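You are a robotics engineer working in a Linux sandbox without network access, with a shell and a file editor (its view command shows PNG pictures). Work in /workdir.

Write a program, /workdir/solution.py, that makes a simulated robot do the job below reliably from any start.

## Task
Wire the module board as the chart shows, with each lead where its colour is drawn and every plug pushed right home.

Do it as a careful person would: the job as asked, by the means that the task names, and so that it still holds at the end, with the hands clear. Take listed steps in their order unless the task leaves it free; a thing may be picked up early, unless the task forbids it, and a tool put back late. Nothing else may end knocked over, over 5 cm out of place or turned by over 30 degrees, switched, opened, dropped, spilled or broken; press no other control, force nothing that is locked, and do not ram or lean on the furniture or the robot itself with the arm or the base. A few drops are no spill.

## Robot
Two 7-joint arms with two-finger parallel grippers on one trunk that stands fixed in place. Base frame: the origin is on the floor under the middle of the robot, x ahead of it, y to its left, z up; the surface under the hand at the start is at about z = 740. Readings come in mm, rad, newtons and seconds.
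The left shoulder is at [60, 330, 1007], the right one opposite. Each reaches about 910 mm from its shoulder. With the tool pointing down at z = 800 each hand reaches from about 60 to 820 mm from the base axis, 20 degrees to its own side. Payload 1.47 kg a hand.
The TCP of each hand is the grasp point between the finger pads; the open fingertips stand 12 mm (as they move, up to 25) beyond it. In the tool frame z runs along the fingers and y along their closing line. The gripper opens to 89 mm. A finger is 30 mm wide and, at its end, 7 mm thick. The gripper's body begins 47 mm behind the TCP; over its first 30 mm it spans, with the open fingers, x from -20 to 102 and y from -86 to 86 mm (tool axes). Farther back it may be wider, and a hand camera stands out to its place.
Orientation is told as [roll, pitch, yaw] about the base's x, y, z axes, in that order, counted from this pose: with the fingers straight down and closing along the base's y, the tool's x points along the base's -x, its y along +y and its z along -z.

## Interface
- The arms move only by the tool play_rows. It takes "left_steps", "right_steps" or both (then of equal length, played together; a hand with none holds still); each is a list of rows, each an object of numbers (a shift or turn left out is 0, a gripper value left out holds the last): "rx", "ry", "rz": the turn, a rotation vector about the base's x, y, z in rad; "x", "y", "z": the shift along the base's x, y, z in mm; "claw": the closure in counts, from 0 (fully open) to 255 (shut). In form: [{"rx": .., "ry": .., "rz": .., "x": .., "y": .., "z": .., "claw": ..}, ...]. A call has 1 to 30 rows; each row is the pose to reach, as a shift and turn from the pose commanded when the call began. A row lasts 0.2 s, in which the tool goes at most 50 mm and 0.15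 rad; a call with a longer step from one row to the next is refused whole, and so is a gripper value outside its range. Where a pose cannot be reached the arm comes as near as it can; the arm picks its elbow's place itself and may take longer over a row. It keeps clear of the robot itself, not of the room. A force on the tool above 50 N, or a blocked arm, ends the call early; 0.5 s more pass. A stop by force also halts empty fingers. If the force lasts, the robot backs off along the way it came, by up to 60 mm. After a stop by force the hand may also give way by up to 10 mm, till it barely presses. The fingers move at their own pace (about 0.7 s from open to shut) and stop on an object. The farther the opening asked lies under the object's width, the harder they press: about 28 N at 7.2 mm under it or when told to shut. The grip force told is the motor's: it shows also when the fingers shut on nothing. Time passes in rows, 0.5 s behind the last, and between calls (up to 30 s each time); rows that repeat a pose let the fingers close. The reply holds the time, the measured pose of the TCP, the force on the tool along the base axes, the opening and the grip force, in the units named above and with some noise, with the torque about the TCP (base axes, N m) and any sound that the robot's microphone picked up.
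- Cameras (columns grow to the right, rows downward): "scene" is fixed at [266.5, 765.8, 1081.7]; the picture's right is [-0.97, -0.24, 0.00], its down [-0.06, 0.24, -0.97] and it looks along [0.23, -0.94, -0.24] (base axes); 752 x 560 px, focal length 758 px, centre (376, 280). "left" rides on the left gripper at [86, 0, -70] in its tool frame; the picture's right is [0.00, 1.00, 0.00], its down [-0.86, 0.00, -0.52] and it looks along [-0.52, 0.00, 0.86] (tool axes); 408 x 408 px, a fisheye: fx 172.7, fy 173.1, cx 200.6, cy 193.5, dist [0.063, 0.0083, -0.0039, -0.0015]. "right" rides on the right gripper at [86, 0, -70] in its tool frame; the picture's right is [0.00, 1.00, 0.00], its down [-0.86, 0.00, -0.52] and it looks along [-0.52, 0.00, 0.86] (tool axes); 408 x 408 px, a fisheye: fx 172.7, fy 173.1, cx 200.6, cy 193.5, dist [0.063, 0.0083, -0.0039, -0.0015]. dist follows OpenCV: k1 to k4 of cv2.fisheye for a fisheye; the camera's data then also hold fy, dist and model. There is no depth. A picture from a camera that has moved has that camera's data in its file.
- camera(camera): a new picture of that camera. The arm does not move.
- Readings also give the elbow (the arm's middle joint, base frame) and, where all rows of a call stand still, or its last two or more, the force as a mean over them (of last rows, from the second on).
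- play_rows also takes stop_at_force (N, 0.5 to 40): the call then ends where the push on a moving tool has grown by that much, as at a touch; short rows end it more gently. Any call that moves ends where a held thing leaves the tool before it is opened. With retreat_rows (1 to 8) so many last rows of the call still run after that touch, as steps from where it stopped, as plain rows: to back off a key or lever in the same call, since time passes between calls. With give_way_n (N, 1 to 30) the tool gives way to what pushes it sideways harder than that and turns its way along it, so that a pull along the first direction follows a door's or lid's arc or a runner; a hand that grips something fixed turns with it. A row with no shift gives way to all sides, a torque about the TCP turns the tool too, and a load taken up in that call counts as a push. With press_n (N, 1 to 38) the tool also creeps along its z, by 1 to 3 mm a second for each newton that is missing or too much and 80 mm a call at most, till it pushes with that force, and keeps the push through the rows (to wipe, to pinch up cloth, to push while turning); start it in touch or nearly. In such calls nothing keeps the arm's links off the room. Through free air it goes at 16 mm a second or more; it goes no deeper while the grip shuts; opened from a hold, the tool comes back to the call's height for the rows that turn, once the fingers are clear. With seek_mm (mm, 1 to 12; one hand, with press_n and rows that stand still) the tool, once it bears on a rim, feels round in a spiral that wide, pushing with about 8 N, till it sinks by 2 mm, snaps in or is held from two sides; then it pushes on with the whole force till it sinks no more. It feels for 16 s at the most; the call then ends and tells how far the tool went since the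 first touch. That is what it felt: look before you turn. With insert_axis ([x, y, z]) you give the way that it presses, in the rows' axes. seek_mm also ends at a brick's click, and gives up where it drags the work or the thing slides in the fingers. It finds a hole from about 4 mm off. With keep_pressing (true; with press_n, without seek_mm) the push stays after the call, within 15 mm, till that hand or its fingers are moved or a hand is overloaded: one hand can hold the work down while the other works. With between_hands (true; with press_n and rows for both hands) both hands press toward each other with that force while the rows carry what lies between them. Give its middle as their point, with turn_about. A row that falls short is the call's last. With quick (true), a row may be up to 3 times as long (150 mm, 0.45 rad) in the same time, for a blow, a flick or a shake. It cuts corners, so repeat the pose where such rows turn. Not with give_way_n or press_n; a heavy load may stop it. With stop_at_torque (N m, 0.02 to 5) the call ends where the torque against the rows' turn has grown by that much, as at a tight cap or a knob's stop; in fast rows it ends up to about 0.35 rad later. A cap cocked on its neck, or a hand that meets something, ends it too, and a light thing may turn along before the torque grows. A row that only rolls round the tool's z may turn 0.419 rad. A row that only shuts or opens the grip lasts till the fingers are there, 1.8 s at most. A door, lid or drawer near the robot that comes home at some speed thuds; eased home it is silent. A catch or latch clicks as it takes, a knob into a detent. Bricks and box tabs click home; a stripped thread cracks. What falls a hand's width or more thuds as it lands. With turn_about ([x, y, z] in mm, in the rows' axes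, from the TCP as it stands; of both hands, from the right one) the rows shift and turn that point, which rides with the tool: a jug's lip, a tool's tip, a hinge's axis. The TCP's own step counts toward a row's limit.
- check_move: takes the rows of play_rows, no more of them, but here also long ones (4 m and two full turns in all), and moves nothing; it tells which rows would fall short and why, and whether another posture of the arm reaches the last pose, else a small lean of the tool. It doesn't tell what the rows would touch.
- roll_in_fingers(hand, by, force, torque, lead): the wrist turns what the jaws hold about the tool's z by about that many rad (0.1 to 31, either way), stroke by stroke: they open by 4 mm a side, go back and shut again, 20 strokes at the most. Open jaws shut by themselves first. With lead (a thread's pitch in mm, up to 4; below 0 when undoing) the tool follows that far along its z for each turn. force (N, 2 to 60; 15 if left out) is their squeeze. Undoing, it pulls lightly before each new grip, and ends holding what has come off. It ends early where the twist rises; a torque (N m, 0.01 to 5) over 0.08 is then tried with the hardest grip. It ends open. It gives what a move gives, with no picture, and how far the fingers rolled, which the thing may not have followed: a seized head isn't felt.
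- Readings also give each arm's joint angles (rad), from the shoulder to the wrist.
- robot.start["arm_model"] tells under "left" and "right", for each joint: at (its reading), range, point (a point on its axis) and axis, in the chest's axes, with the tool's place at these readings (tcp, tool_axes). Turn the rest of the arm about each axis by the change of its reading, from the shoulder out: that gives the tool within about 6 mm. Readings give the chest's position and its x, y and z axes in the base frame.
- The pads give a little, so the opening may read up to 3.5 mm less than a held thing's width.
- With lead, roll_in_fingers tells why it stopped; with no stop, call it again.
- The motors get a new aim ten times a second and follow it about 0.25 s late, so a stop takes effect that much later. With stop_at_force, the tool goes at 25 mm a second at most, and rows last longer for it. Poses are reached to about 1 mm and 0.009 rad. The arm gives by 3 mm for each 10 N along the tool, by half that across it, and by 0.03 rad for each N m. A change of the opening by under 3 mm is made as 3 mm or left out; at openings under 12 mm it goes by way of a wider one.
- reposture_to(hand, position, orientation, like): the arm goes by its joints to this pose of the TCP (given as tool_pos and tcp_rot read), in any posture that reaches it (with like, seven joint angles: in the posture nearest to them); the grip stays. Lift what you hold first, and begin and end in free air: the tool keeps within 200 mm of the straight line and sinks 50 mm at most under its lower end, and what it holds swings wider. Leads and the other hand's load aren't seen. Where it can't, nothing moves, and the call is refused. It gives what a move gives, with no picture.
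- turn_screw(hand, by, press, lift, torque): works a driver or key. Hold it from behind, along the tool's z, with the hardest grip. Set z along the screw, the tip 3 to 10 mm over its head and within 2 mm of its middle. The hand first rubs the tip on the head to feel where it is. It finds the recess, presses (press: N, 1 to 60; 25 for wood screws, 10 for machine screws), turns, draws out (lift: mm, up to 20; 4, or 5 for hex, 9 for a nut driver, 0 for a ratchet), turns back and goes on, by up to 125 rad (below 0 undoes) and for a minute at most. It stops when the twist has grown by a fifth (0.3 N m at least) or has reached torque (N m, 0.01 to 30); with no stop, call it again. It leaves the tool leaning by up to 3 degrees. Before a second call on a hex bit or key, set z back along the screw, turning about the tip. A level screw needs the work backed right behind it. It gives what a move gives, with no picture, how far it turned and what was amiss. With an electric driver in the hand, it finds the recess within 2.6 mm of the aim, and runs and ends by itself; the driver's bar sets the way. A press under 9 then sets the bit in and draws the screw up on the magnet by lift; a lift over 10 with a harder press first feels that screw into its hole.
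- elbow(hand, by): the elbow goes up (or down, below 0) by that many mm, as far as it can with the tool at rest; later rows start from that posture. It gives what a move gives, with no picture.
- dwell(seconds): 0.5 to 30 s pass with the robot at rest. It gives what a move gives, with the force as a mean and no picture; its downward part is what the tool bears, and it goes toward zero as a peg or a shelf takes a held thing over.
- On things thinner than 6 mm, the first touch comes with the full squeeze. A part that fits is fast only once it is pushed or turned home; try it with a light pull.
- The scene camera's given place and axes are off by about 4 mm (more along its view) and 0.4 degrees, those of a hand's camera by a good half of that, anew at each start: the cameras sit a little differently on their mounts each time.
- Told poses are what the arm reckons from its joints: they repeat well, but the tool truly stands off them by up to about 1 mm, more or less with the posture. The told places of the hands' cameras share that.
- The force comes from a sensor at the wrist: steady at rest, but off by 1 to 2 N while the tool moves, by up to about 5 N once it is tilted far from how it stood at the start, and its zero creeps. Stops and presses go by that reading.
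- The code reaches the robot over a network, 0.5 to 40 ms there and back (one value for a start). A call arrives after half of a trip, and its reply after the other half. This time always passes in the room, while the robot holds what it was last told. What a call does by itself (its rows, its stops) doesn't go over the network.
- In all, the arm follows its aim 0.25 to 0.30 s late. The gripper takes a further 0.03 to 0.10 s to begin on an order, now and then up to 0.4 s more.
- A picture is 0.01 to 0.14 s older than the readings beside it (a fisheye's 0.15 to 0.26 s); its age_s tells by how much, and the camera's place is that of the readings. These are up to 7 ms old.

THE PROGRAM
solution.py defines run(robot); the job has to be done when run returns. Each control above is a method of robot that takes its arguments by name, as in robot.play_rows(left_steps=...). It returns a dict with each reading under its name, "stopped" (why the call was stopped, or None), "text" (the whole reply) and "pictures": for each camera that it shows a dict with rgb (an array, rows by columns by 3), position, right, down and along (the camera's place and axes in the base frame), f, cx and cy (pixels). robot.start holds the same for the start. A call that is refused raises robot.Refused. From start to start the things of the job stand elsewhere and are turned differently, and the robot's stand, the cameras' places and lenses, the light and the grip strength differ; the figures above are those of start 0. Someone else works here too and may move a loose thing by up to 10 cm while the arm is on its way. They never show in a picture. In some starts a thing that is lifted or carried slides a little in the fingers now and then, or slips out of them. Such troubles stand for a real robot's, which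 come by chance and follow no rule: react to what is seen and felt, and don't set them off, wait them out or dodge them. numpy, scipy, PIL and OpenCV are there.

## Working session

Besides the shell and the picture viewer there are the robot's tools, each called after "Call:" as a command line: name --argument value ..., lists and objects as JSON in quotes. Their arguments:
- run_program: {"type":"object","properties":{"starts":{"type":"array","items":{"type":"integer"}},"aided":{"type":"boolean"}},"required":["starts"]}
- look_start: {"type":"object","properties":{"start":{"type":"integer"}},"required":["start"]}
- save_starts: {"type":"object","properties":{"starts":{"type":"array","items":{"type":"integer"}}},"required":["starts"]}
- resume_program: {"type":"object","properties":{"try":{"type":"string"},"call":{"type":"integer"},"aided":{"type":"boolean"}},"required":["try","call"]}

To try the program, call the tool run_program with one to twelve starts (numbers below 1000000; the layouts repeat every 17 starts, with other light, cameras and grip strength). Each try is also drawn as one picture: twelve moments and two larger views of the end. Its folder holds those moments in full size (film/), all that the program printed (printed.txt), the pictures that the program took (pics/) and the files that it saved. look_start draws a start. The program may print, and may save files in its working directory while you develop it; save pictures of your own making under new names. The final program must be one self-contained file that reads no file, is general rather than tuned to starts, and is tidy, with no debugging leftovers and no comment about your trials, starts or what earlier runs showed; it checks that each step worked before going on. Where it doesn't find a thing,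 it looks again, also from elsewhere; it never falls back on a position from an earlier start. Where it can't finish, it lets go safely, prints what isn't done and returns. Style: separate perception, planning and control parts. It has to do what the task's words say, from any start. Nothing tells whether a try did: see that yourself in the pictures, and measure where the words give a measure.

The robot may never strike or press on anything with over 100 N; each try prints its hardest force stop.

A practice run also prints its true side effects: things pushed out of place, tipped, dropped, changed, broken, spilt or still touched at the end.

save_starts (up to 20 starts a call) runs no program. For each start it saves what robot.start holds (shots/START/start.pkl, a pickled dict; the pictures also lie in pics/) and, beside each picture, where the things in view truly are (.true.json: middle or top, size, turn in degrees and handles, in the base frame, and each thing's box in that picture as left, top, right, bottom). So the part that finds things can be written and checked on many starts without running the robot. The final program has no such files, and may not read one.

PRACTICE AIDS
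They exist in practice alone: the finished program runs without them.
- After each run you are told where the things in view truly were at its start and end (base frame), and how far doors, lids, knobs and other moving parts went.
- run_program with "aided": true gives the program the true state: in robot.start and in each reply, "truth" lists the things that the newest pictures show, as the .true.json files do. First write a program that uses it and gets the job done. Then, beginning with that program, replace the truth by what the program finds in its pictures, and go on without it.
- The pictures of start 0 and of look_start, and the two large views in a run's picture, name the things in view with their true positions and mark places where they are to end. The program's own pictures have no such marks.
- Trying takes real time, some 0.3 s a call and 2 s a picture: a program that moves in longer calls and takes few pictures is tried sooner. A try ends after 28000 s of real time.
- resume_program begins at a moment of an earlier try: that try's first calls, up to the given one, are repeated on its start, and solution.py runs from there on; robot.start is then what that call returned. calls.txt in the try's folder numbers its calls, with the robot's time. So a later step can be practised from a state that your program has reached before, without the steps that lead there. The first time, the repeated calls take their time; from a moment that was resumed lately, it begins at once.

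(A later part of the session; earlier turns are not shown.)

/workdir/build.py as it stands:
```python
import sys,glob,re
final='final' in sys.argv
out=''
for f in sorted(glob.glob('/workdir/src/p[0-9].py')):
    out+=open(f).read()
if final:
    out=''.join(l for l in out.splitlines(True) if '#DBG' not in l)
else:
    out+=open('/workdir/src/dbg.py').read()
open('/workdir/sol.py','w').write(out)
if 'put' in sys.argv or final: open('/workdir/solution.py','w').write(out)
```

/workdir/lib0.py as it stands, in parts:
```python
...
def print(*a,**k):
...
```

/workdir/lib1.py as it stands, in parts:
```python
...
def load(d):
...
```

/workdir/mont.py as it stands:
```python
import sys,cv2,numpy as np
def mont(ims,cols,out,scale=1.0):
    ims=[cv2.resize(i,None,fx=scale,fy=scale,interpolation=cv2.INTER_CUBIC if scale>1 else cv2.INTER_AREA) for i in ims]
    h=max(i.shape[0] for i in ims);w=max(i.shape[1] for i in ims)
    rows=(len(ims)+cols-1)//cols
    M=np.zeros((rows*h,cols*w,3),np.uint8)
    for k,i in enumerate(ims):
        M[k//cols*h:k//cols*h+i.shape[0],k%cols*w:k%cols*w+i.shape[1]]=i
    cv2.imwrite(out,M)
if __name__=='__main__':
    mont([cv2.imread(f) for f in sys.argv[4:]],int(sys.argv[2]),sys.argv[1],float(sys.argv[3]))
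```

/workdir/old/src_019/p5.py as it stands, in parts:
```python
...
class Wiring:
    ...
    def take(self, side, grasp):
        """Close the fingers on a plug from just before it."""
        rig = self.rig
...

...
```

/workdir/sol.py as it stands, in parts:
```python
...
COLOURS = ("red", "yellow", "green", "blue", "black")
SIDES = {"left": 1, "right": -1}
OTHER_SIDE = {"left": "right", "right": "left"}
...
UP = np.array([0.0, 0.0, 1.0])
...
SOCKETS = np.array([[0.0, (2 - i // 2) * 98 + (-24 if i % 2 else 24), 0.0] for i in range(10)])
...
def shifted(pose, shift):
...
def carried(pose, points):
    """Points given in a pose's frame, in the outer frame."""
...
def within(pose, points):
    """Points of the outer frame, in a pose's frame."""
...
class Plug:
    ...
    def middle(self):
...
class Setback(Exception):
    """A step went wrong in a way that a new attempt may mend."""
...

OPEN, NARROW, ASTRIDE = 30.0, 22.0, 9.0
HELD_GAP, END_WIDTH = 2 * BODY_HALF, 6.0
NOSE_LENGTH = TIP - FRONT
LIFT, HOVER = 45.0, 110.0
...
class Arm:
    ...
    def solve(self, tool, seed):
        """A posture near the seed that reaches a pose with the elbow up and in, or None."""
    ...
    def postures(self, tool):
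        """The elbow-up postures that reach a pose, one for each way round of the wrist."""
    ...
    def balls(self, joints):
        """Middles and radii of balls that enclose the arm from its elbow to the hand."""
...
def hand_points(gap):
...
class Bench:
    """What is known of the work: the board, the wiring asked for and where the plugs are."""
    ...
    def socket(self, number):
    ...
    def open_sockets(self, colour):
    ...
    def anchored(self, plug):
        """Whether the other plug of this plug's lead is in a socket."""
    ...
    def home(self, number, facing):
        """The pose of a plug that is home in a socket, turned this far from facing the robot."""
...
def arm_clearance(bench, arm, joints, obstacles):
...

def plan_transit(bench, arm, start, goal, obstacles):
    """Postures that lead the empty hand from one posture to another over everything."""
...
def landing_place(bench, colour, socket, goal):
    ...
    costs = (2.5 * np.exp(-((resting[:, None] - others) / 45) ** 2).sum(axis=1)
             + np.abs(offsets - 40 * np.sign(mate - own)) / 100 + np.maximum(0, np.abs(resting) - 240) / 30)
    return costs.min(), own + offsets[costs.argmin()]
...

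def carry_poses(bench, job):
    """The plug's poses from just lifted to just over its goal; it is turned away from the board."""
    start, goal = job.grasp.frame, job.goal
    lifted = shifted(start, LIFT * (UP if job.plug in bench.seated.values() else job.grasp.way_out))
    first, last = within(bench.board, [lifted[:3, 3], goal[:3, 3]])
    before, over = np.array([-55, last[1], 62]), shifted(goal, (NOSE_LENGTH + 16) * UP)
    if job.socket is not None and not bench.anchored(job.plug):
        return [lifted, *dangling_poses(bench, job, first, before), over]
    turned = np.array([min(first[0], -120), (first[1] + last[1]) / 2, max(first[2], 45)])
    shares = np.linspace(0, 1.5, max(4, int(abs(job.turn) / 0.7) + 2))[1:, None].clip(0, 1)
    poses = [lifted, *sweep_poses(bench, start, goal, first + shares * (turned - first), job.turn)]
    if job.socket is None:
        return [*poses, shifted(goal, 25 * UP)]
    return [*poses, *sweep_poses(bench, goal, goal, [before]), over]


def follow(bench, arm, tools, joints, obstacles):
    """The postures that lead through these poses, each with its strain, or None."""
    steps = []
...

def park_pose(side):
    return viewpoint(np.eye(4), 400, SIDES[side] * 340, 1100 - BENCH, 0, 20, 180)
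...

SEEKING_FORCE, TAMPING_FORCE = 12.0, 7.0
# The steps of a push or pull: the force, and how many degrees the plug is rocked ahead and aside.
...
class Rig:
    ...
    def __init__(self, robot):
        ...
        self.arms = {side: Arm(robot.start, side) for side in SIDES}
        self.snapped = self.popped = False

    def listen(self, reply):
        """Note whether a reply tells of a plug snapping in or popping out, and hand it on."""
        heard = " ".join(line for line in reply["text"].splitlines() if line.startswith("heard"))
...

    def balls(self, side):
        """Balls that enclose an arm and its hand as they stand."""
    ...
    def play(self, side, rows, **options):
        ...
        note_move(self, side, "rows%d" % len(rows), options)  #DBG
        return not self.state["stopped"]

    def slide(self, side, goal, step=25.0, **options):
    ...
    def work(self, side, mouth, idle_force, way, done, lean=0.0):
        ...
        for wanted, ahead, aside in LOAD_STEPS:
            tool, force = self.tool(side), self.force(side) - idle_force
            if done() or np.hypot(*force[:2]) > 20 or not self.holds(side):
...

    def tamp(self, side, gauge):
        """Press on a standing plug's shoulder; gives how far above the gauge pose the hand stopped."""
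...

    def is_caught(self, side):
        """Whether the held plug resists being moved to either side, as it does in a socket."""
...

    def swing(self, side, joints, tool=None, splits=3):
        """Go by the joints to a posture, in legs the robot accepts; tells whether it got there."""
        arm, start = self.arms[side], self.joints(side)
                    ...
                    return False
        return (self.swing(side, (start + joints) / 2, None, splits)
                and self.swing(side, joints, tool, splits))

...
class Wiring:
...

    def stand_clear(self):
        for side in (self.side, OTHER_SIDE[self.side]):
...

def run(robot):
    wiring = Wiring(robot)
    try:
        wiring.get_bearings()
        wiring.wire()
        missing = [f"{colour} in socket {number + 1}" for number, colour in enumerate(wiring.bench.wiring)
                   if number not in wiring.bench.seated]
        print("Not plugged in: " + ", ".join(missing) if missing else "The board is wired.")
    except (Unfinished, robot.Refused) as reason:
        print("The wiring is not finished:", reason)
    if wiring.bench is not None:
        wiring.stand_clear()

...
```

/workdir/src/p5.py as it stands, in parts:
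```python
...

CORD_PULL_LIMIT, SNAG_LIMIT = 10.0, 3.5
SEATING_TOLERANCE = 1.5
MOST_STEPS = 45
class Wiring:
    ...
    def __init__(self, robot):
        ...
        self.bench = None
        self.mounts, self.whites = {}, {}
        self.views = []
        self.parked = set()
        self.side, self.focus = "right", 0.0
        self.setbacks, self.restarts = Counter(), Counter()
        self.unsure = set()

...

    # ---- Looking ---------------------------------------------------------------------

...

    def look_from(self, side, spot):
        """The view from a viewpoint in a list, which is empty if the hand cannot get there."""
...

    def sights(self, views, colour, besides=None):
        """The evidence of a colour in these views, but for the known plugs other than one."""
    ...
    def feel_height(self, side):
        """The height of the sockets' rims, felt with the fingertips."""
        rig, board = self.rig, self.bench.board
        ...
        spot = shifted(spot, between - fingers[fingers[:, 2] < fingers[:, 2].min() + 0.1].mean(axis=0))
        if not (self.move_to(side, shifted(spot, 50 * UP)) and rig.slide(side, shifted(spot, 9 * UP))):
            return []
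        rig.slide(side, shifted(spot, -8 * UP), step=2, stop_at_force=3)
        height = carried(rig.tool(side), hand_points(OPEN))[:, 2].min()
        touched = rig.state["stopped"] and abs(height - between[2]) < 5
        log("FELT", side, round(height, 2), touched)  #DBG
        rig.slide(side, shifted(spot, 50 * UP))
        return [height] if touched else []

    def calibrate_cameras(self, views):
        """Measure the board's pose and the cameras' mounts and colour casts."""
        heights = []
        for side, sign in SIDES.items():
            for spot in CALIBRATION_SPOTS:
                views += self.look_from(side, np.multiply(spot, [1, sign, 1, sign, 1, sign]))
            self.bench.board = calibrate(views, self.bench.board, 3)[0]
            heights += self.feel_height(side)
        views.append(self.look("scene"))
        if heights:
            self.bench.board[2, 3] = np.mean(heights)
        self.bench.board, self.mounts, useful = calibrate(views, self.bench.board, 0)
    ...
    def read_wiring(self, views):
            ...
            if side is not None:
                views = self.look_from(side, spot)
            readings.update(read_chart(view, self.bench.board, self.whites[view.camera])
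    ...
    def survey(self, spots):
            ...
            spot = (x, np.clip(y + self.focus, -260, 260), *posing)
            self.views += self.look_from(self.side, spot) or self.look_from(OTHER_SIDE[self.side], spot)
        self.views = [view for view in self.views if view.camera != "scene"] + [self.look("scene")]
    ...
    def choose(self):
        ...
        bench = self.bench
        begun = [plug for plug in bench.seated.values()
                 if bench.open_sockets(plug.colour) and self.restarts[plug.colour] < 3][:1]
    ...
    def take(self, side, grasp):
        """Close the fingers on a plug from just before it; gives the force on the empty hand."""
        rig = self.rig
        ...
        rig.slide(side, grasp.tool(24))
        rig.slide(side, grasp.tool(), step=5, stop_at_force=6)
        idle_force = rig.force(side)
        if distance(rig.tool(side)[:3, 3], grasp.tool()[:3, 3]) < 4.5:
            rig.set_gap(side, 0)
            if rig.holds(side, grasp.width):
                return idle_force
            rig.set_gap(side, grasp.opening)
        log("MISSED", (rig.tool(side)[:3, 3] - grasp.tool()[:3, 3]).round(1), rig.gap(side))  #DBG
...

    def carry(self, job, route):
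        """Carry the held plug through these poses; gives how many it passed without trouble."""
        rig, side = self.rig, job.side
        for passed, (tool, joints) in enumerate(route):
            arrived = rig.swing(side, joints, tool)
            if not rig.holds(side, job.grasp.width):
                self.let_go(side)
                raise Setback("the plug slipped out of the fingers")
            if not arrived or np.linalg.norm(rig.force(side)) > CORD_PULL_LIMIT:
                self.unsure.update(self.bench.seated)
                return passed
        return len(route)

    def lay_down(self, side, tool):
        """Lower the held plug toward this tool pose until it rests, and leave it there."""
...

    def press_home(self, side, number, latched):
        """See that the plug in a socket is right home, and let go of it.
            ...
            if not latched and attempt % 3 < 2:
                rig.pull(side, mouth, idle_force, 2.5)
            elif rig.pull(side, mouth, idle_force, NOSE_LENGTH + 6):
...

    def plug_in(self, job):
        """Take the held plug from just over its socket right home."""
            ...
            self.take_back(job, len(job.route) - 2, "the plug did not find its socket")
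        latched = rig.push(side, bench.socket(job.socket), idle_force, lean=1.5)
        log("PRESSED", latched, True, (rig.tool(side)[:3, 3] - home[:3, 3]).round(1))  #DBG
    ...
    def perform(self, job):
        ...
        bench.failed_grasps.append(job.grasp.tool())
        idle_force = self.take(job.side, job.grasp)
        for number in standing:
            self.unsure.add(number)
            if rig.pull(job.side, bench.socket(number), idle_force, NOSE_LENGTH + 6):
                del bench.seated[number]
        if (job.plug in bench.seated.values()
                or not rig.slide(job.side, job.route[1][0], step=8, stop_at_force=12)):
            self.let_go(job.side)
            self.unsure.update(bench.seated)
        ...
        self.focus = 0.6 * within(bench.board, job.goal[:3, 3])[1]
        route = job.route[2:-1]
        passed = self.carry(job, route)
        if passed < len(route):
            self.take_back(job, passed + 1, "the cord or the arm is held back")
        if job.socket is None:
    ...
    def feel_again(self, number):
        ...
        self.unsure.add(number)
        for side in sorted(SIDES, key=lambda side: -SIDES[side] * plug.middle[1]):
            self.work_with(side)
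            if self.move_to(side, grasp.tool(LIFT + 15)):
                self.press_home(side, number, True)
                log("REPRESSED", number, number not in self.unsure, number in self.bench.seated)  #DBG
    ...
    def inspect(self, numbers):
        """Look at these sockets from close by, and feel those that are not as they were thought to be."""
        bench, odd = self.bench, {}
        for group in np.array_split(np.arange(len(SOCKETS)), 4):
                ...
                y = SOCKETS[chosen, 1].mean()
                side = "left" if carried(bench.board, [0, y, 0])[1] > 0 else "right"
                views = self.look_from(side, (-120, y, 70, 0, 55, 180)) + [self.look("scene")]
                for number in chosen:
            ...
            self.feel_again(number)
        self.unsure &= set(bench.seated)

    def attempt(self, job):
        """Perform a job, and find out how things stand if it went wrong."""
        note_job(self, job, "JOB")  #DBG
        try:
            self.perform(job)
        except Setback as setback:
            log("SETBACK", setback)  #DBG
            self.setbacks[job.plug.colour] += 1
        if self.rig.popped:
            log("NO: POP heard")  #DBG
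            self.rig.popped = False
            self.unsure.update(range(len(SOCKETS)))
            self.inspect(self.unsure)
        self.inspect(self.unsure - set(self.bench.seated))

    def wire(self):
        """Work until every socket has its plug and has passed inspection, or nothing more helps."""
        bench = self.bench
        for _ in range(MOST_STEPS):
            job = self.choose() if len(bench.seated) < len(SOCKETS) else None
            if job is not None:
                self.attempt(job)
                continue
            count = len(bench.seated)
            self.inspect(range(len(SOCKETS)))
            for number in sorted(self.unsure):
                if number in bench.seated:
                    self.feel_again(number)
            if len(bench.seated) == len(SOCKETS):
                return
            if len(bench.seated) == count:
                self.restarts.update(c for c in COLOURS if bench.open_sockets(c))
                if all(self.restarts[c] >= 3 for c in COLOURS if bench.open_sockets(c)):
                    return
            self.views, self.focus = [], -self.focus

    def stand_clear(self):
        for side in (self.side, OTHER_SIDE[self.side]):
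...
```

View /workdir/v/m.png

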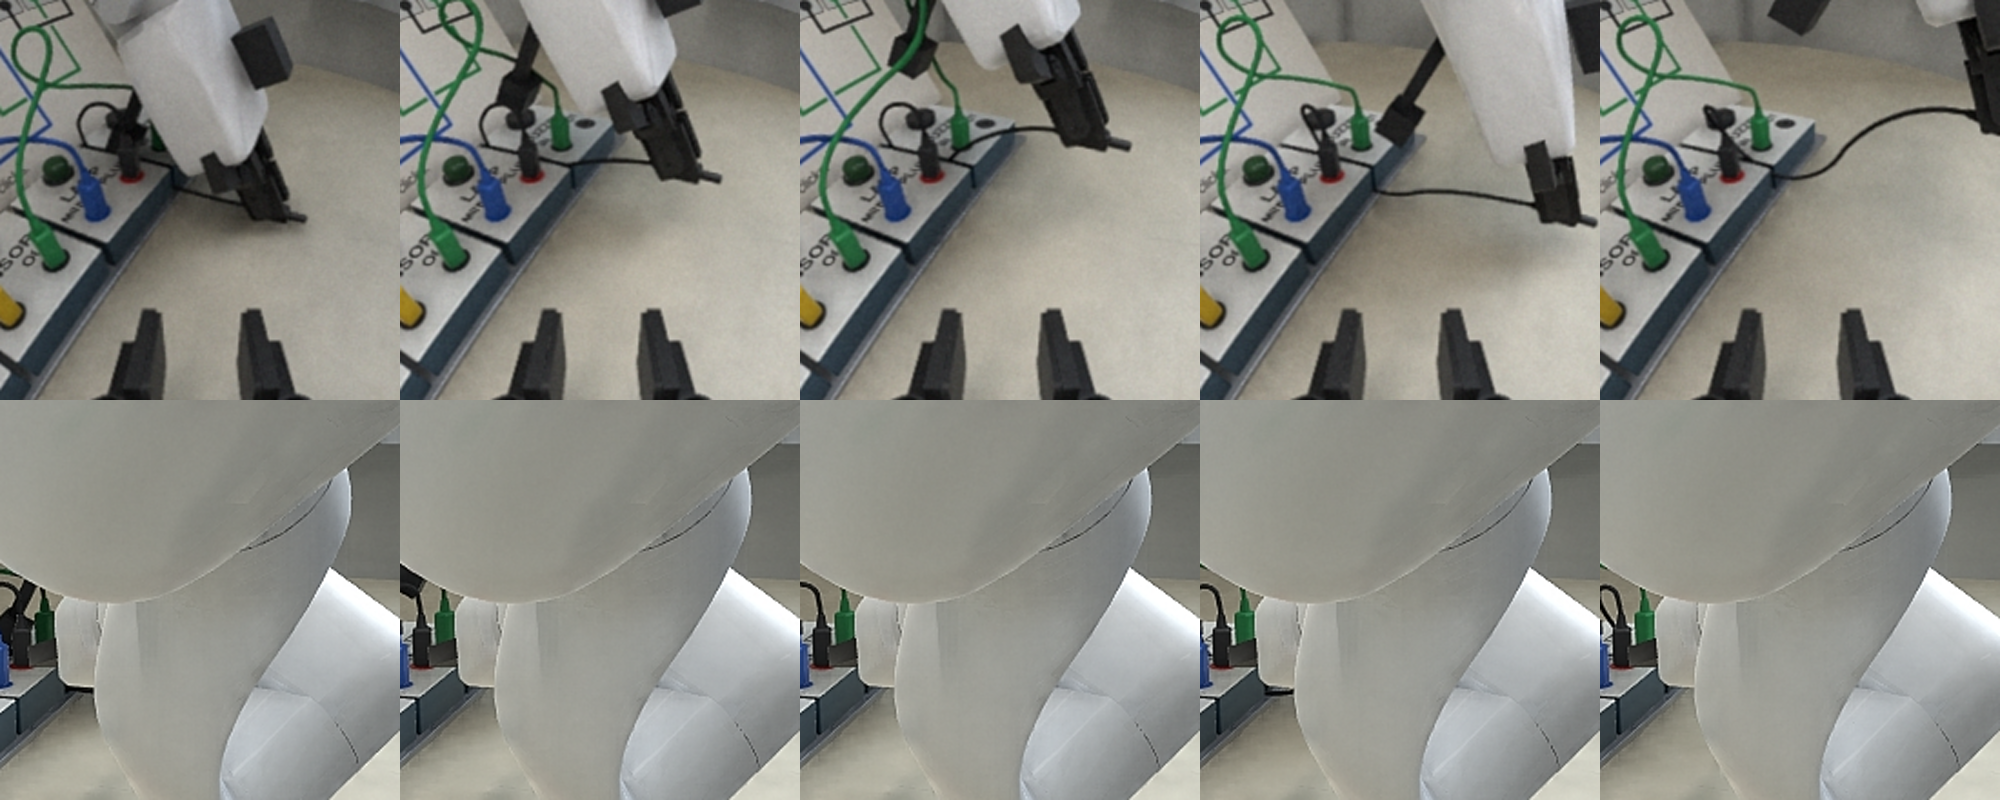

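```bash
cd /workdir && ./lg.sh runs/027_start0 442 459 "PIC" | cut -c1-180 | tail -14; grep -E "SURVEY|JOB|CLOSE" runs/027_start7/log.txt | tail -16 | cut -c1-150;  grep -E "JOB.*None" runs/027*/log.txt | cut -c1-170; W=300 ./sm.sh runs/027_start{3,6,8,12} | grep -v "|OK T[-0-9.]* [0-9.]*$"
```

```text
 t=449.4 l swing [454.7 160.2 899.1] F [0.1 -0.6 -2.3] g29.6 dq0.07 
 t=450.9 l swing [467.2 157.5 831.] F [0.1 -0.8 -1.6] g29.6 dq0.11 
 t=452.3 l swing [507.5 171.5 881.6] F [1. -0.3 -0.4] g29.6 dq0.03 
CLOSE red [-128. 218. -29.] h-13 p-0 m0.86 err [-1.1 -0.5 -0.4] tilt 90
 REJOB t=453 red [-128. 218. -29.] h-13 p-0 l lean30 d0 a-1 r0 o30 -> 0 f15 turn-152 c4.2
NO WAY left [507. 171. 816.] 1
SETBACK no way to the plug
 t=455.9 l swing [435.1 41.2 808.9] F [0.3 -0.3 0.1] g29.6 dq0.02 
 t=457.8 l swing [407.2 -65.6 875.2] F [0.9 -0.2 0.] g29.6 dq0.02 
SURVEY red [-128. 218. -29.] h-13 p-0 m0.84 err [-2.1 -0.4 -0.4] tilt 90
SURVEY red [-118. 263. -29.] h-13 p-0 m0.83 err [-2.6 -0.5 -0.4] tilt 90
SURVEY black [-132. 161. -29.] h7 p-0 m0.84 err [-1.9 -1.5 -0.4] tilt 90
SURVEY black [-126. 118. -29.] h9 p-0 m0.83 err [-2.3 -0.3 -0.4] tilt 90
JOB t=459 black [-126. 118. -29.] h9 p-0 r lean30 d0 a-1 r0 o30 -> 7 f15 turn-173 c4.2
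SURVEY black [-130.  126.  -29.] h-18 p-0 m0.82 err [0.3 0.1 0.5] tilt 90
JOB t=685 black [-144.   82.  -29.] h-18 p-0 l lean30 d0 a-1 r0 o30 -> 7 f-0  turn-162 c3.9
CLOSE black [-144.   83.  -29.] h-18 p-0 m0.83 err [0.1 0.8 0.5] tilt 90
  REJOB t=690 black [-144.   83.  -29.] h-18 p-0 l lean30 d0 a-1 r0 o30 -> 7 f-0  turn-162 c3.9
CLOSE black [-144.   83.  -29.] h-18 p-0 m0.84 err [0.1 1.  0.5] tilt 90
  REJOB t=693 black [-144.   83.  -29.] h-18 p-0 l lean30 d0 a-1 r0 o30 -> 7 f-0  turn-162 c3.9
SURVEY black [ -44. -184.  -29.] h-103 p-0 m0.80 err [-0.3  1.8 -4.5] tilt 72
SURVEY black [ -42. -185.  -29.] h-109 p-0 m0.82 err [ 1.6  1.1 -4.5] tilt 72
SURVEY black [ -43. -186.  -29.] h-106 p-0 m0.82 err [ 0.8  0.6 -4.5] tilt 72
JOB t=772 black [   0. -122.   12.] h180 p90 l lean30 d5 a-8 r0 o26 -> 7 f-0  turn-0 c1.2
SURVEY black [-136. -183.  -29.] h-177 p-0 m0.81 err [ 0.9 -0.8 -1.5] tilt 82
JOB t=848 black [-136. -183.  -29.] h-177 p-0 r lean14 d0 a-1 r0 o30 -> 9 f-15  turn-18 c3.8
CLOSE black [-135. -183.  -29.] h-176 p-0 m0.75 err [ 1.6 -1.  -1.5] tilt 82
  REJOB t=856 black [-135. -183.  -29.] h-176 p-0 r lean14 d0 a-1 r0 o30 -> 9 f-15  turn-19 c3.8
CLOSE black [-135. -183.  -29.] h-174 p-0 m0.77 err [ 1.6 -0.9 -1.5] tilt 82
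  REJOB t=858 black [-135. -183.  -29.] h-174 p-0 r lean14 d0 a-1 r0 o30 -> 9 f-15  turn-21 c3.8
runs/027_start0/log.txt:  REJOB t=572 black [-115. -160.  -29.] h-172 p-0 r lean10 d0 a-1 r0 o30 -> None f0 [-125. -160.  -24.] turn-7 c0.9
runs/027_start11/log.txt:JOB t=526 blue [-141.   69.  -26.] h-172 p9 l lean-50 d0 a-1 r0 o30 -> None f0 [-125.    9.  -24.] turn-8 c2.8
runs/027_start11/log.txt:  REJOB t=534 blue [-141.   69.  -26.] h-172 p10 l lean-50 d0 a-1 r0 o30 -> None f0 [-125.    9.  -24.] turn-8 c2.9
runs/027_start11/log.txt:  REJOB t=537 blue [-141.   70.  -26.] h-172 p10 l lean-50 d0 a-1 r0 o30 -> None f0 [-125.   10.  -24.] turn-8 c2.9
runs/027_start11/log.txt:JOB t=958 black [-93. 114. -29.] h-5 p-0 l lean0 d0 a-29 r0 o17 -> None f-180 [-200.  114.  -24.] turn5 c6.8
runs/027_start11/log.txt:  REJOB t=970 black [-93. 114. -29.] h-6 p-0 l lean0 d0 a-29 r0 o17 -> None f-180 [-200.  114.  -24.] turn6 c6.8
runs/027_start11/log.txt:  REJOB t=974 black [-93. 114. -29.] h-6 p-0 l lean0 d0 a-30 r0 o17 -> None f-180 [-200.  114.  -24.] turn6 c6.7
runs/027_start6/log.txt:JOB t=232 blue [16. 53. 10.] h134 p19 l lean-50 d2 a-2 r0 o30 -> None f-45 [-125.   -7.  -24.] turn1 c4.2
runs/027_start6/log.txt:  REJOB t=252 blue [15. 52. 12.] h134 p19 l lean-30 d0 a-1 r0 o22 -> None f-45 [-125.   -8.  -24.] turn2 c3.5
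runs/027_start6/log.txt:  REJOB t=262 blue [15. 52. 12.] h134 p19 l lean-30 d0 a-1 r0 o22 -> None f-45 [-125.   -8.  -24.] turn2 c3.5
runs/027_start9/log.txt:JOB t=616 black [-131.  141.  -29.] h25 p-0 l lean0 d0 a-30 r0 o17 -> None f180 [-200.  141.  -24.] turn-25 c5.9
runs/027_start9/log.txt:  REJOB t=627 black [-131.  140.  -29.] h25 p-0 l lean0 d0 a-29 r0 o17 -> None f180 [-200.  140.  -24.] turn-25 c5.9
runs/027_start9/log.txt:  REJOB t=630 black [-131.  139.  -29.] h25 p-0 l lean0 d0 a-29 r0 o17 -> None f180 [-200.  139.  -24.] turn-25 c5.9
== runs/027_start3

#14 t=73 blue [-119 44 -29] h-11 p-0 l L30 -> 3 f-30 turn161 c4.0 |OK T0.0 10.0 |NO WAY left [358 145 875] 0
#19 t=151 blue [-94 10 -22] h-158 p22 l L30 -> 6 f0 turn-22 c1.0 |OK Tinf 13.2 T0.1 8.9
#31 t=341 yellow [-111 74 -25] h175 p17 l L30 -> 1 f30 turn35 c4.8 |OK T0.2 10.0 |NO: SNAG [-17 -9 15]
#56 t=662 red [-139 235 -29] h-22 p-0 l L30 -> 0 f-30 turn-188 c4.6 |OK Tinf 18.1 T0.0 8.9
#63 t=782 red [-70 205 -20] h-151 p30 l L30 -> 2 f15 turn-14 c2.3 |OK T0.4 8.9 |NO WAY left [482 272 810] 1 T0.4 8.4 |REPRESSED 1 True True T0.0 9.7 |REPRESSED 3 True True T0.4 9.2 |REPRESSED 4 True True T0.4 8.9 |REPRESSED 6 True True |END real=897

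== runs/027_start6

#19 t=146 blue [-87 -62 -22] h149 p24 l L30 -> 3 f-15 turn16 c2.1 |PRESSED False True [5.8 -1.9 8.4] |NO PLUG in 3 0.0 |SB did not stay in its socket S3:0/0.15
#28 t=232 blue
#37 t=358 green [-102 -212 -29] h-24 p-0 r L30 -> 8 f-15 turn-171 c3.7 |OK T3.0 8.3 T0.4 8.3
#74 t=900 red [-113 122 -28] h177 p9 l L36 -> 2 f15 turn18 c3.6 |OK T-0.1 8.3 |NO WAY left [481 271 809] 1 |END real=965

== runs/027_start8

#49 t=544 yellow [-180 94 -27] h156 p11 r L30 d0 a-1 r-20 o22 -> 1 f0 turn20 c5.4 |OK T-1.0 8.4 |NO WAY right [406 203 875] 0
#59 t=702 black [-112 -142 -25] h174 p18 r L30 -> 9 f0 turn6 c1.5 |OK T-0.5 8.8 |END real=786

== runs/027_start12

#29 t=252 yellow [-122 32 -26] h-164 p15 l L22 -> 1 f15 turn-0 c2.5 |OK T-0.1 9.7 |NO: SNAG [-18 -4 14]
#54 t=563 red [-123 218 -29] h-5 p-0 l L30 -> 0 f15 turn200 c4.1 |OK Tinf 12.4 Tinf 13.2 T-0.3 10.1 |NO WAY left [356 131 875] 0
#63 t=741 red [-64 244 -19] h140 p30 l L22 -> 2 f0 turn41 c3.7 |OK T-0.2 8.8 T0.2 9.7 |REPRESSED 1 True True T-0.4 8.8 |REPRESSED 3 True True T-0.1 8.4 |REPRESSED 4 True True T0.1 8.4 |REPRESSED 6 True True |END real=914
```

```bash
cd /workdir && grep -B3 "NO WAY left \[507" runs/027_start0/log.txt | cut -c1-250; grep -B3 -A2 "NO WAY left \[482" runs/027_start3/log.txt | cut -c1-250;  ./lg.sh runs/027_start6 165 205 "PIC\|swing" | cut -c1-210
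```

```text
  PIC 45 left
CLOSE red [-128.  218.  -29.] h-13 p-0 m0.86 err [-1.1 -0.5 -0.4] tilt 90
  REJOB t=453 red [-128.  218.  -29.] h-13 p-0 l lean30 d0 a-1 r0 o30 -> 0 f15  turn-152 c4.2
NO WAY left [507. 171. 816.] 1
  TAMPED 0.4 8.9
   t=835.1 l rows2 [589.6 218.8 831.7] F [0.46 0.09 1.89] gap 30.0 q [ 0.3   0.28  0.05  2.34 -2.21  0.68  2.66]  el [ 186.  289. 1274.] 
   t=839.2 l rows4 [521.3 201.1 887.3] F [0.5 0.2 1.9] gap 30.0 q [ 0.35 -0.02  0.1   2.57 -2.    0.68  2.51] {'stop_at_force': 3.5} el [ 100.  309. 1301.] 
NO WAY left [482. 272. 810.] 1
  PIC 67 scene
SEAT 0 red 1 0.71
 HOLD2 g19.5 est [0. 0. 0.] [-0. -0.] m0.00 true [-1.5 -1. 0.1] tilt 3
 t=174.0 l rows4 [583.1 178.5 823.5] F [0.7 0.5 -0.2] g19.5 {'stop_at_force': 6} 
 t=188.3 l rows7 [589.7 176.9 815.1] F [0.52 0.12 7.37] g14.4 {'press_n': 12.0, 'seek_mm': 6} went [7.0, -2.0, -5.5]|STOP sank
 t=189.5 l rows3 [589.3 175.8 815.4] F [1.03 4.28 0.67] g14.4 
 t=190.6 l rows3 [590. 177.4 816.1] F [0.42 -2.7 0.1] g14.4 
 t=191.8 l rows3 [590. 177. 816.] F [0.49 -0.74 1.84] g14.4 
 t=193.0 l rows3 [590.7 176.6 814.6] F [-0.46 0.41 6.37] g14.4 
 t=194.1 l rows3 [590.5 176.6 814.6] F [-3.8 1.15 13.09] g14.4 
 t=195.3 l rows3 [590.6 176.6 814.6] F [-3.69 1.31 17.18] g14.4 
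 t=196.5 l rows3 [590.7 176.7 814.6] F [-2. 1.53 18.48] g14.4 
 t=197.6 l rows3 [591.2 176.5 814.7] F [-1.12 0.53 18.52] g14.4 
 t=198.8 l rows3 [591.8 176.3 814.8] F [-0.9 0.73 19.83] g14.4 
 t=200.0 l rows3 [593.7 175.5 815.2] F [-0.89 0.74 19.46] g14.4 
 t=201.2 l rows3 [589.7 176.7 813.9] F [1.06 0.36 20.3] g14.1 
 t=202.3 l rows3 [591. 175. 814.7] F [0.8 -0.57 17.47] g14.1 
 t=203.5 l rows3 [592. 177.5 814.7] F [-0.56 0.74 21.25] g14.1 
 t=204.7 l rows3 [590.6 176.4 814.3] F [0.4 0.45 22.4] g14.1 
```

```bash
cd /workdir && python3 build.py && cat > t18.py <<'EOF'
from lib1 import *
np.set_printoptions(precision=2,suppress=True)
W=('red','yellow','red','blue','yellow','green','blue','black','green','black')
board,mounts,whites,rig,view=load('runs/027_start3'); b=S.Bench(board,W)
for n in range(10): b.seated[n]=S.Plug(W[n],b.home(n,0))
v=view(67); arm=rig.arms['left']; start=rig.joints('left'); obs=rig.balls('right')
tool=S.viewpoint(board,-120,S.SOCKETS[:3,1].mean(),70,0,55,180)
print(start, arm.solve(tool,start), arm.postures(tool), arm.low, arm.high)
for g in arm.postures(tool): print(S.arm_clearance(b,arm,g,obs), S.plan_transit(b,arm,start,g,obs))
board,mounts,whites,rig,view=load('runs/027_start0'); b=S.Bench(board,W)
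for n in (1,3,4,5,6,8): b.seated[n]=S.Plug(W[n],b.home(n,0))
v=view(45); arm=rig.arms['left']; start=rig.joints('left'); obs=rig.balls('right')
tool=S.shifted(rig.tool('left'),[0,0,-65]); print(start, arm.solve(tool,start), arm.postures(tool))
for g in arm.postures(tool): print(S.arm_clearance(b,arm,g,obs), S.plan_transit(b,arm,start,g,obs))
EOF
python3 t18.py
```

```text
[ 0.35 -0.02  0.1   2.57 -2.    0.68  2.51] None [array([ 1.98,  1.19, -1.31,  2.72,  2.79,  0.62, -1.51])] [-3.05 -2.02 -3.05 -0.05 -3.05 -1.66 -3.05] [3.05 2.06 3.05 2.92 3.05 3.11 3.05]
116.8625362766818 None
[ 2.09  0.42 -1.61  2.52  1.14  0.27  2.44] [ 1.23  0.28 -0.65  2.44  1.53 -0.03  2.01] [array([ 0.93,  0.18, -0.62,  2.63, -0.3 , -0.17, -2.72]), array([ 0.75,  0.18, -0.23,  2.59,  0.72, -0.17,  2.71]), array([ 0.19,  0.18, -0.02,  2.44, -1.55, -0.03, -1.65]), array([ 0.51,  0.26,  0.06,  2.27,  2.11, -0.21,  1.31])]
170.2442933527724 None
170.144786879373 None
170.13054497221833 None
170.20489287819169 [array([ 0.35,  0.13,  0.15,  2.17,  2.7 , -0.37,  0.65]), array([ 0.51,  0.26,  0.06,  2.27,  2.11, -0.21,  1.31])]
```

```bash
cd /workdir && cat > ed.py <<'EOF'
p1,p2,p3,p4,p5=['src/p%d.py'%i for i in range(1,6)]
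def sub(f,a,b,n=1):
    s=open(f).read(); assert s.count(a)>=1,(f,a); open(f,'w').write(s.replace(a,b) if n==0 else s.replace(a,b,n))
def between(f,a,b,new):
    s=open(f).read(); i=s.index(a); j=s.index(b,i) if b else len(s); open(f,'w').write(s[:i]+new+s[j:])
EOF
python3 - <<'EOF'
from ed import *
sub(p3,'OPEN, NARROW, ASTRIDE = 30.0, 22.0, 9.0','OPEN, NARROW, ASTRIDE = 30.0, 22.0, 9.5')
sub(p3,'''def plan_transit(bench''','''def overhang(bench, tool):
    """How far the hand has to come toward the robot to be out from among the seated leads' cords."""
    hand = within(bench.board, carried(tool, hand_points(OPEN)))
    return (hand[hand[:, 2] < 140, 0] + 35).max(initial=0) if bench.seated else 0.0


def plan_transit(bench''')
between(p3,'def carry_poses(','def follow(','''def carry_poses(bench, job):
    """The plug's poses from just lifted to just over its goal; it is turned away from the board."""
    start, goal = job.grasp.frame, job.goal
    lifted = shifted(start, LIFT * (UP if job.plug in bench.seated.values() else job.grasp.way_out))
    drawn = shifted(lifted, -min(overhang(bench, lifted @ job.grasp.grip), 110) * bench.board[:3, 0])
    first, last = within(bench.board, [drawn[:3, 3], goal[:3, 3]])
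    before, over = np.array([-55, last[1], 62]), shifted(goal, (NOSE_LENGTH + 16) * UP)
    if job.socket is not None and not bench.anchored(job.plug):
        return [lifted, drawn, *dangling_poses(bench, job, first, before), over]
    turned = np.array([-120 if job.socket is not None else last[0], (first[1] + last[1]) / 2, max(first[2], 45)])
    shares = np.linspace(0, 1.5, max(4, int(abs(job.turn) / 0.7) + 2))[1:, None].clip(0, 1)
    poses = [lifted, drawn, *sweep_poses(bench, start, goal, first + shares * (turned - first), job.turn)]
    if job.socket is None:
        return [*poses, shifted(goal, 25 * UP)]
    return [*poses, *sweep_poses(bench, goal, goal, [before]), over]


''')
sub(p3,'''             + np.abs(offsets - 40 * np.sign(mate - own)) / 100 + np.maximum(0, np.abs(resting) - 240) / 30)''',
'''             + np.abs(offsets - 60 * np.sign(mate - own)) / 150 + 0.5 * (np.abs(resting - own) < 30)
             + np.maximum(0, np.abs(resting) - 240) / 30)''')
sub(p4,'SEEKING_FORCE, TAMPING_FORCE = 12.0, 7.0','TOUCHING_FORCE, TAMPING_FORCE, SEEKING_FORCE = 4.0, 9.0, 12.0')
between(p4,'    def tamp(','    def is_caught(','''    def tamp(self, side, gauge, force):
        """Press on a standing plug's shoulder; gives how far above the gauge pose the hand stopped.

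        The reading is void, and taken again, if the fingertips stuck on the boot or slid off the shoulder.
        """
        for _ in range(3):
            self.set_gap(side, min(max(self.gap(side), HELD_GAP) + 6, NARROW + 4))
            self.slide(side, shifted(gauge, 9 * UP), stop_at_force=6)
            self.set_gap(side, ASTRIDE)
            self.slide(side, shifted(gauge, -9 * UP), step=1.2, stop_at_force=force)
            log("  TAMPED", round((self.tool(side) - gauge)[2, 3], 1), self.gap(side))  #DBG
            if abs(self.gap(side) - ASTRIDE) < 2:
                return (self.tool(side) - gauge)[2, 3]
        return np.inf

''')
sub(p4,'''    def swing(self, side, joints, tool=None, splits=3):
        """Go by the joints to a posture, in legs the robot accepts; tells whether it got there."""''',
'''    def swing(self, side, joints, tool=None, free=lambda: True, splits=3):
        """Go by the joints to a posture, in legs the robot accepts and while free(); tells whether it got there."""''')
sub(p4,'''                return not self.state["stopped"]
            except''','''                return not self.state["stopped"] and free()
            except''')
sub(p4,'''        return (self.swing(side, (start + joints) / 2, None, splits)
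                and self.swing(side, joints, tool, splits))''','''        return (self.swing(side, (start + joints) / 2, None, free, splits)
                and self.swing(side, joints, tool, free, splits))''')
sub(p5,'''CORD_PULL_LIMIT, SNAG_LIMIT = 10.0, 3.5
SEATING_TOLERANCE = 1.3''' .replace('1.3','1.5'),'''CORD_PULL_LIMIT, SNAG_LIMIT = 8.0, 3.5
# How far a plug may seem to stand proud: just after a push, which squeezes a cord under it flat, and later.
SNUG, SEATING_TOLERANCE = 0.75, 1.5''')
sub(p5,'''        self.mounts, self.whites = {}, {}
''','''        self.mounts, self.whites, self.rim_heights = {}, {}, {}
''')
sub(p5,'''        self.setbacks, self.restarts = Counter(), Counter()
''','''        self.setbacks, self.restarts, self.rechecks = Counter(), Counter(), Counter()
''')
sub(p5,'''    # ---- Looking ----''','''    def withdraw(self, side):
        """Draw the empty hand level out from among the cords."""
        tool = self.rig.tool(side)
        if way := overhang(self.bench, tool):
            self.rig.slide(side, shifted(tool, -way * self.bench.board[:3, 0]), stop_at_force=SNAG_LIMIT)

    # ---- Looking ----''')
between(p5,'    def look_from(','    def sights(','''    def look_from(self, sides, spot):
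        """The view from a viewpoint, or from one turned aside, in a list that is empty if no hand gets there."""
        for side, swerve in itertools.product(sides, (0, -25, 25)):
            self.work_with(side)
            if self.move_to(side, viewpoint(self.bench.board, *np.add(spot, [0, 0, 0, swerve, 0, 0]))):
                return [self.look(side)]
        return []

''')
sub(p5,'''        """The height of the sockets' rims, felt with the fingertips."""''','''        """Feel with the fingertips how high the sockets' rims are, as this arm reckons."""''')
sub(p5,'''rig.slide(side, shifted(spot, 9 * UP))):
            return []''','''rig.slide(side, shifted(spot, 9 * UP))):
            return''')
sub(p5,'''        touched = rig.state["stopped"] and abs(height - between[2]) < 5
        log("FELT", side, round(height, 2), touched)  #DBG
        rig.slide(side, shifted(spot, 50 * UP))
        return [height] if touched else []
''','''        if rig.state["stopped"] and abs(height - between[2]) < 5:
            self.rim_heights[side] = height
        log("FELT", side, round(height, 2), side in self.rim_heights)  #DBG
        rig.slide(side, shifted(spot, 50 * UP))
''')
sub(p5,'''        heights = []
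''','')
sub(p5,'self.look_from(side, np.multiply','self.look_from([side], np.multiply')
sub(p5,'heights += self.feel_height(side)','self.feel_height(side)')
sub(p5,'''        if heights:
            self.bench.board[2, 3] = np.mean(heights)''','''        if self.rim_heights:
            self.bench.board[2, 3] = np.mean(list(self.rim_heights.values()))''')
sub(p5,'views = self.look_from(side, spot)','views = self.look_from([side], spot)')
sub(p5,'self.views += self.look_from(self.side, spot) or self.look_from(OTHER_SIDE[self.side], spot)','self.views += self.look_from([self.side, OTHER_SIDE[self.side]], spot)')
sub(p5,'''        begun = [plug for plug in bench.seated.values()''','''        if len(bench.seated) == len(SOCKETS):
            return None
        begun = [plug for plug in bench.seated.values()''')
sub(p5,'''        """Close the fingers on a plug from just before it; gives the force on the empty hand."""''','''        """Close the fingers on a plug from just before it."""''')
sub(p5,'''        rig.slide(side, grasp.tool(), step=5, stop_at_force=6)
        idle_force = rig.force(side)
''','''        rig.tare(side)
        rig.slide(side, grasp.tool(), step=5, stop_at_force=6)
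''')
sub(p5,'''                return idle_force
''','''                return
''')
between(p5,'    def carry(','    def lay_down(','''    def carry(self, job, route):
        """Carry the held plug through these poses; gives how many it passed without trouble."""
        rig, side = self.rig, job.side
        for passed, (tool, joints) in enumerate(route):
            arrived = rig.swing(side, joints, tool, lambda: np.linalg.norm(rig.load(side)) < CORD_PULL_LIMIT)
            if not rig.holds(side, job.grasp.width):
                self.let_go(side)
                raise Setback("the plug slipped out of the fingers")
            if not arrived:
                self.unsure.update(self.bench.seated)
                return passed
        return len(route)

''')
between(p5,'    def press_home(','    def plug_in(','''    def feel_seating(self, side, number):
        """How far the plug in a socket stands proud; one that is nearly home is pressed down."""
        rim = self.bench.board[2, 3]
        gauge = shifted(gauge_pose(self.bench.seated[number]), (self.rim_heights.get(side, rim) - rim) * UP)
        proud = self.rig.tamp(side, gauge, TOUCHING_FORCE)
        if SNUG < proud < np.inf:
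            force = TAMPING_FORCE if proud < SEATING_TOLERANCE else TOUCHING_FORCE
            proud = min(proud, self.rig.tamp(side, gauge, force))
        return proud

    def press_home(self, side, number, latched, settled=False):
        """See that the plug in a socket is right home, and let go of it.

        A plug that has not latched is gripped afresh and pushed again. One that still stands proud
        has a cord under it, and is taken out while the socket is cleared.
        """
        rig, bench = self.rig, self.bench
        grasp, mouth = socket_grasps(bench.seated[number])[0], bench.socket(number)
        self.unsure.add(number)
        for attempt in range(7):
            proud = self.feel_seating(side, number) if latched else np.inf
            if -3 < proud < SEATING_TOLERANCE:
                if proud < SNUG or (settled and attempt == 0):
                    self.unsure.remove(number)
                break
            if attempt == 6:
                break
            rig.set_gap(side, grasp.opening)
            rig.slide(side, grasp.tool(), step=5, stop_at_force=10)
            rig.rest()
            rig.tare(side)
            rig.set_gap(side, 0)
            if not rig.holds(side):
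                log("NO PLUG in", number, rig.gap(side))  #DBG
                del bench.seated[number]
                break
            if not latched and attempt % 3 < 2:
                rig.pull(side, mouth, 2.5)
            elif rig.pull(side, mouth, NOSE_LENGTH + 6):
                log("NO: CURE")  #DBG
                self.look("scene"), self.look(side)  #DBG
                self.shake_out(side, number, grasp.tool(), attempt)
                if not self.enter(side, grasp.tool(), True):
                    del bench.seated[number]
                    rig.slide(side, shifted(grasp.tool(), 30 * UP - 90 * bench.board[:3, 0]))
                    self.lay_down(side, shifted(rig.tool(side), -60 * UP))
                    return
            else:
                log("NO: stuck")  #DBG
                latched = True
                continue
            latched = rig.push(side, mouth)
            log("  PUSHED", latched)  #DBG
        self.let_go(side)

''')
sub(p5,'''        idle_force = rig.force(side)
        self.unsure.add(job.socket)''','''        rig.tare(side)
        self.unsure.add(job.socket)''')
sub(p5,'bench.socket(job.socket), idle_force, lean=1.5)','bench.socket(job.socket), lean=1.5)')
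sub(p5,'idle_force = self.take(job.side, job.grasp)','self.take(job.side, job.grasp)')
sub(p5,'bench.socket(number), idle_force, NOSE_LENGTH + 6)','bench.socket(number), NOSE_LENGTH + 6)')
sub(p5,'''        if (job.plug in bench.seated.values()
                or not rig.slide(job.side, job.route[1][0], step=8, stop_at_force=12)):
''','''        if job.plug in bench.seated.values() or not all(
                rig.slide(job.side, tool, step=8, stop_at_force=CORD_PULL_LIMIT) for tool, _ in job.route[1:3]):
''')
sub(p5,'''        route = job.route[2:-1]
        passed = self.carry(job, route)
        if passed < len(route):
            self.take_back(job, passed + 1, "the cord or the arm is held back")''','''        route = job.route[3:-1]
        passed = self.carry(job, route)
        if passed < len(route):
            self.take_back(job, passed + 2, "the cord or the arm is held back")''')
sub(p5,'self.press_home(side, number, True)','self.press_home(side, number, latched=True, settled=True)')
sub(p5,'''                side = "left" if carried(bench.board, [0, y, 0])[1] > 0 else "right"
                views = self.look_from(side, (-120, y, 70, 0, 55, 180)) + [self.look("scene")]''','''                sides = nearer_first(bench.socket(chosen[0]))
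                views = self.look_from(sides, (-120, y, 70, 0, 55, 180)) + [self.look("scene")]''')
sub(p5,'for side in sorted(SIDES, key=lambda side: -SIDES[side] * plug.middle[1]):','for side in nearer_first(plug.middle):')
sub(p3,'def park_pose(side):','''def nearer_first(point):
    return sorted(SIDES, key=lambda side: -SIDES[side] * point[1])


def park_pose(side):''')
between(p5,'    def attempt(','    def stand_clear(','''    def attempt(self, job):
        note_job(self, job, "JOB")  #DBG
        try:
            self.perform(job)
        except Setback as setback:
            log("SETBACK", setback)  #DBG
            self.setbacks[job.plug.colour] += 1
        self.withdraw(self.side)

    def take_stock(self):
        """Find out what is in the sockets that are in doubt, which are all if a plug was heard to pop out."""
        doubted = self.unsure - set(self.bench.seated)
        if self.rig.popped:
            log("NO: POP heard")  #DBG
            self.rig.popped, doubted = False, set(range(len(SOCKETS)))
            self.unsure.update(doubted)
        self.inspect(doubted)

    def wire(self):
        """Work until every socket has its plug and has passed inspection, or nothing more helps."""
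        bench = self.bench
        for _ in range(MOST_STEPS):
            self.take_stock()
            if job := self.choose():
                self.attempt(job)
            elif doubted := [number for number in sorted(self.unsure) if self.rechecks[number] < 3]:
                self.rechecks.update(doubted)
                for number in doubted:
                    self.feel_again(number)
            elif not self.inspect(range(len(SOCKETS))):
                unfinished = [colour for colour in COLOURS if bench.open_sockets(colour)]
                self.restarts.update(unfinished)
                if all(self.restarts[colour] >= 3 for colour in unfinished):
                    return
                self.views, self.focus = [], -self.focus

''')
sub(p5,'''        """Look at these sockets from close by, and feel those that are not as they were thought to be."""
        bench, odd = self.bench, {}''','''        """Look at these sockets and feel those that seem amiss; tells whether any were not as thought."""
        bench, before, odd = self.bench, set(self.bench.seated), {}''')
sub(p5,'''        self.unsure &= set(bench.seated)
''','''        self.unsure &= set(bench.seated)
        return set(bench.seated) != before
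''')
# tare/load in Rig
sub(p4,'''        self.snapped = self.popped = False

    def listen''','''        self.snapped = self.popped = False
        self.idle_force = {}

    def listen''')
sub(p4,'''    def balls(self, side):''','''    def tare(self, side):
        self.idle_force[side] = self.force(side)

    def load(self, side):
        """The force on the tool since it was tared."""
        return self.force(side) - self.idle_force[side]

    def balls(self, side):''')
sub(p4,'mouth, idle_force, ','mouth, ',0)
sub(p4,'self.tool(side), self.force(side) - idle_force','self.tool(side), self.load(side)')
EOF
grep -n "idle_force" src/*.py; python3 build.py put && python3 -c "import sol"; sed -n '/def perform/,/def feel_again/p' src/p5.py
```

```text
src/p4.py:33:        self.idle_force = {}
src/p4.py:56:        self.idle_force[side] = self.force(side)
src/p4.py:60:        return self.force(side) - self.idle_force[side]
    def perform(self, job):
        """Take a plug and bring it to the job's goal."""
        rig, bench = self.rig, self.bench
        standing = [number for number, plug in bench.seated.items() if plug is job.plug]
        if not standing:
            job = self.close_in(job)
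        self.stand_off(job, LIFT)
        bench.failed_grasps.append(job.grasp.tool())
        self.take(job.side, job.grasp)
        for number in standing:
            self.unsure.add(number)
            if rig.pull(job.side, bench.socket(number), NOSE_LENGTH + 6):
                del bench.seated[number]
        if job.plug in bench.seated.values() or not all(
                rig.slide(job.side, tool, step=8, stop_at_force=CORD_PULL_LIMIT) for tool, _ in job.route[1:3]):
            self.let_go(job.side)
            self.unsure.update(bench.seated)
            raise Setback("the plug did not come up with the hand")
        self.focus = 0.6 * within(bench.board, job.goal[:3, 3])[1]
        route = job.route[3:-1]
        passed = self.carry(job, route)
        if passed < len(route):
            self.take_back(job, passed + 2, "the cord or the arm is held back")
        if job.socket is None:
            self.setbacks[job.plug.colour] += 1
            self.lay_down(job.side, job.route[-1][0])
        else:
            self.plug_in(job)
            self.setbacks[job.plug.colour] = 0
        bench.failed_grasps.clear()

    # ---- The whole board -------------------------------------------------------------

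    def feel_again(self, number):
```

```bash
cd /workdir && python3 - <<'EOF'
from ed import *
between(p5,'''        for number in standing:
            self.unsure.add(number)''','''        self.focus = 0.6''','''        for number in standing:
            self.unsure.add(number)
            if not rig.pull(job.side, bench.socket(number), NOSE_LENGTH + 6):
                self.let_go(job.side)
                raise Setback("the plug did not come out of its socket")
            del bench.seated[number]
        for passed, (tool, _) in enumerate(job.route[1:3]):
            if not rig.slide(job.side, tool, step=8, stop_at_force=CORD_PULL_LIMIT):
                self.unsure.update(bench.seated)
                self.take_back(job, passed, "the plug is held back")
''')
between(p5,'def run(robot):',None,'''def run(robot):
    wiring = Wiring(robot)
    try:
        wiring.get_bearings()
        wiring.wire()
        print("\\n".join(wiring.shortcomings()) or "The board is wired, with every plug home.")
    except (Unfinished, robot.Refused) as reason:
        print("The wiring is not finished:", reason)
    if wiring.bench is not None:
        wiring.stand_clear()
''')
sub(p5,'''    def stand_clear(self):''','''    def shortcomings(self):
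        for number, colour in enumerate(self.bench.wiring):
            if number not in self.bench.seated:
                yield f"Socket {number + 1} from the left lacks its {colour} plug."
            elif number in self.unsure:
                yield f"The {colour} plug in socket {number + 1} from the left may not be right home."

    def stand_clear(self):''')
EOF
python3 build.py put && python3 -c "import sol"
```

```text
(no output)
```

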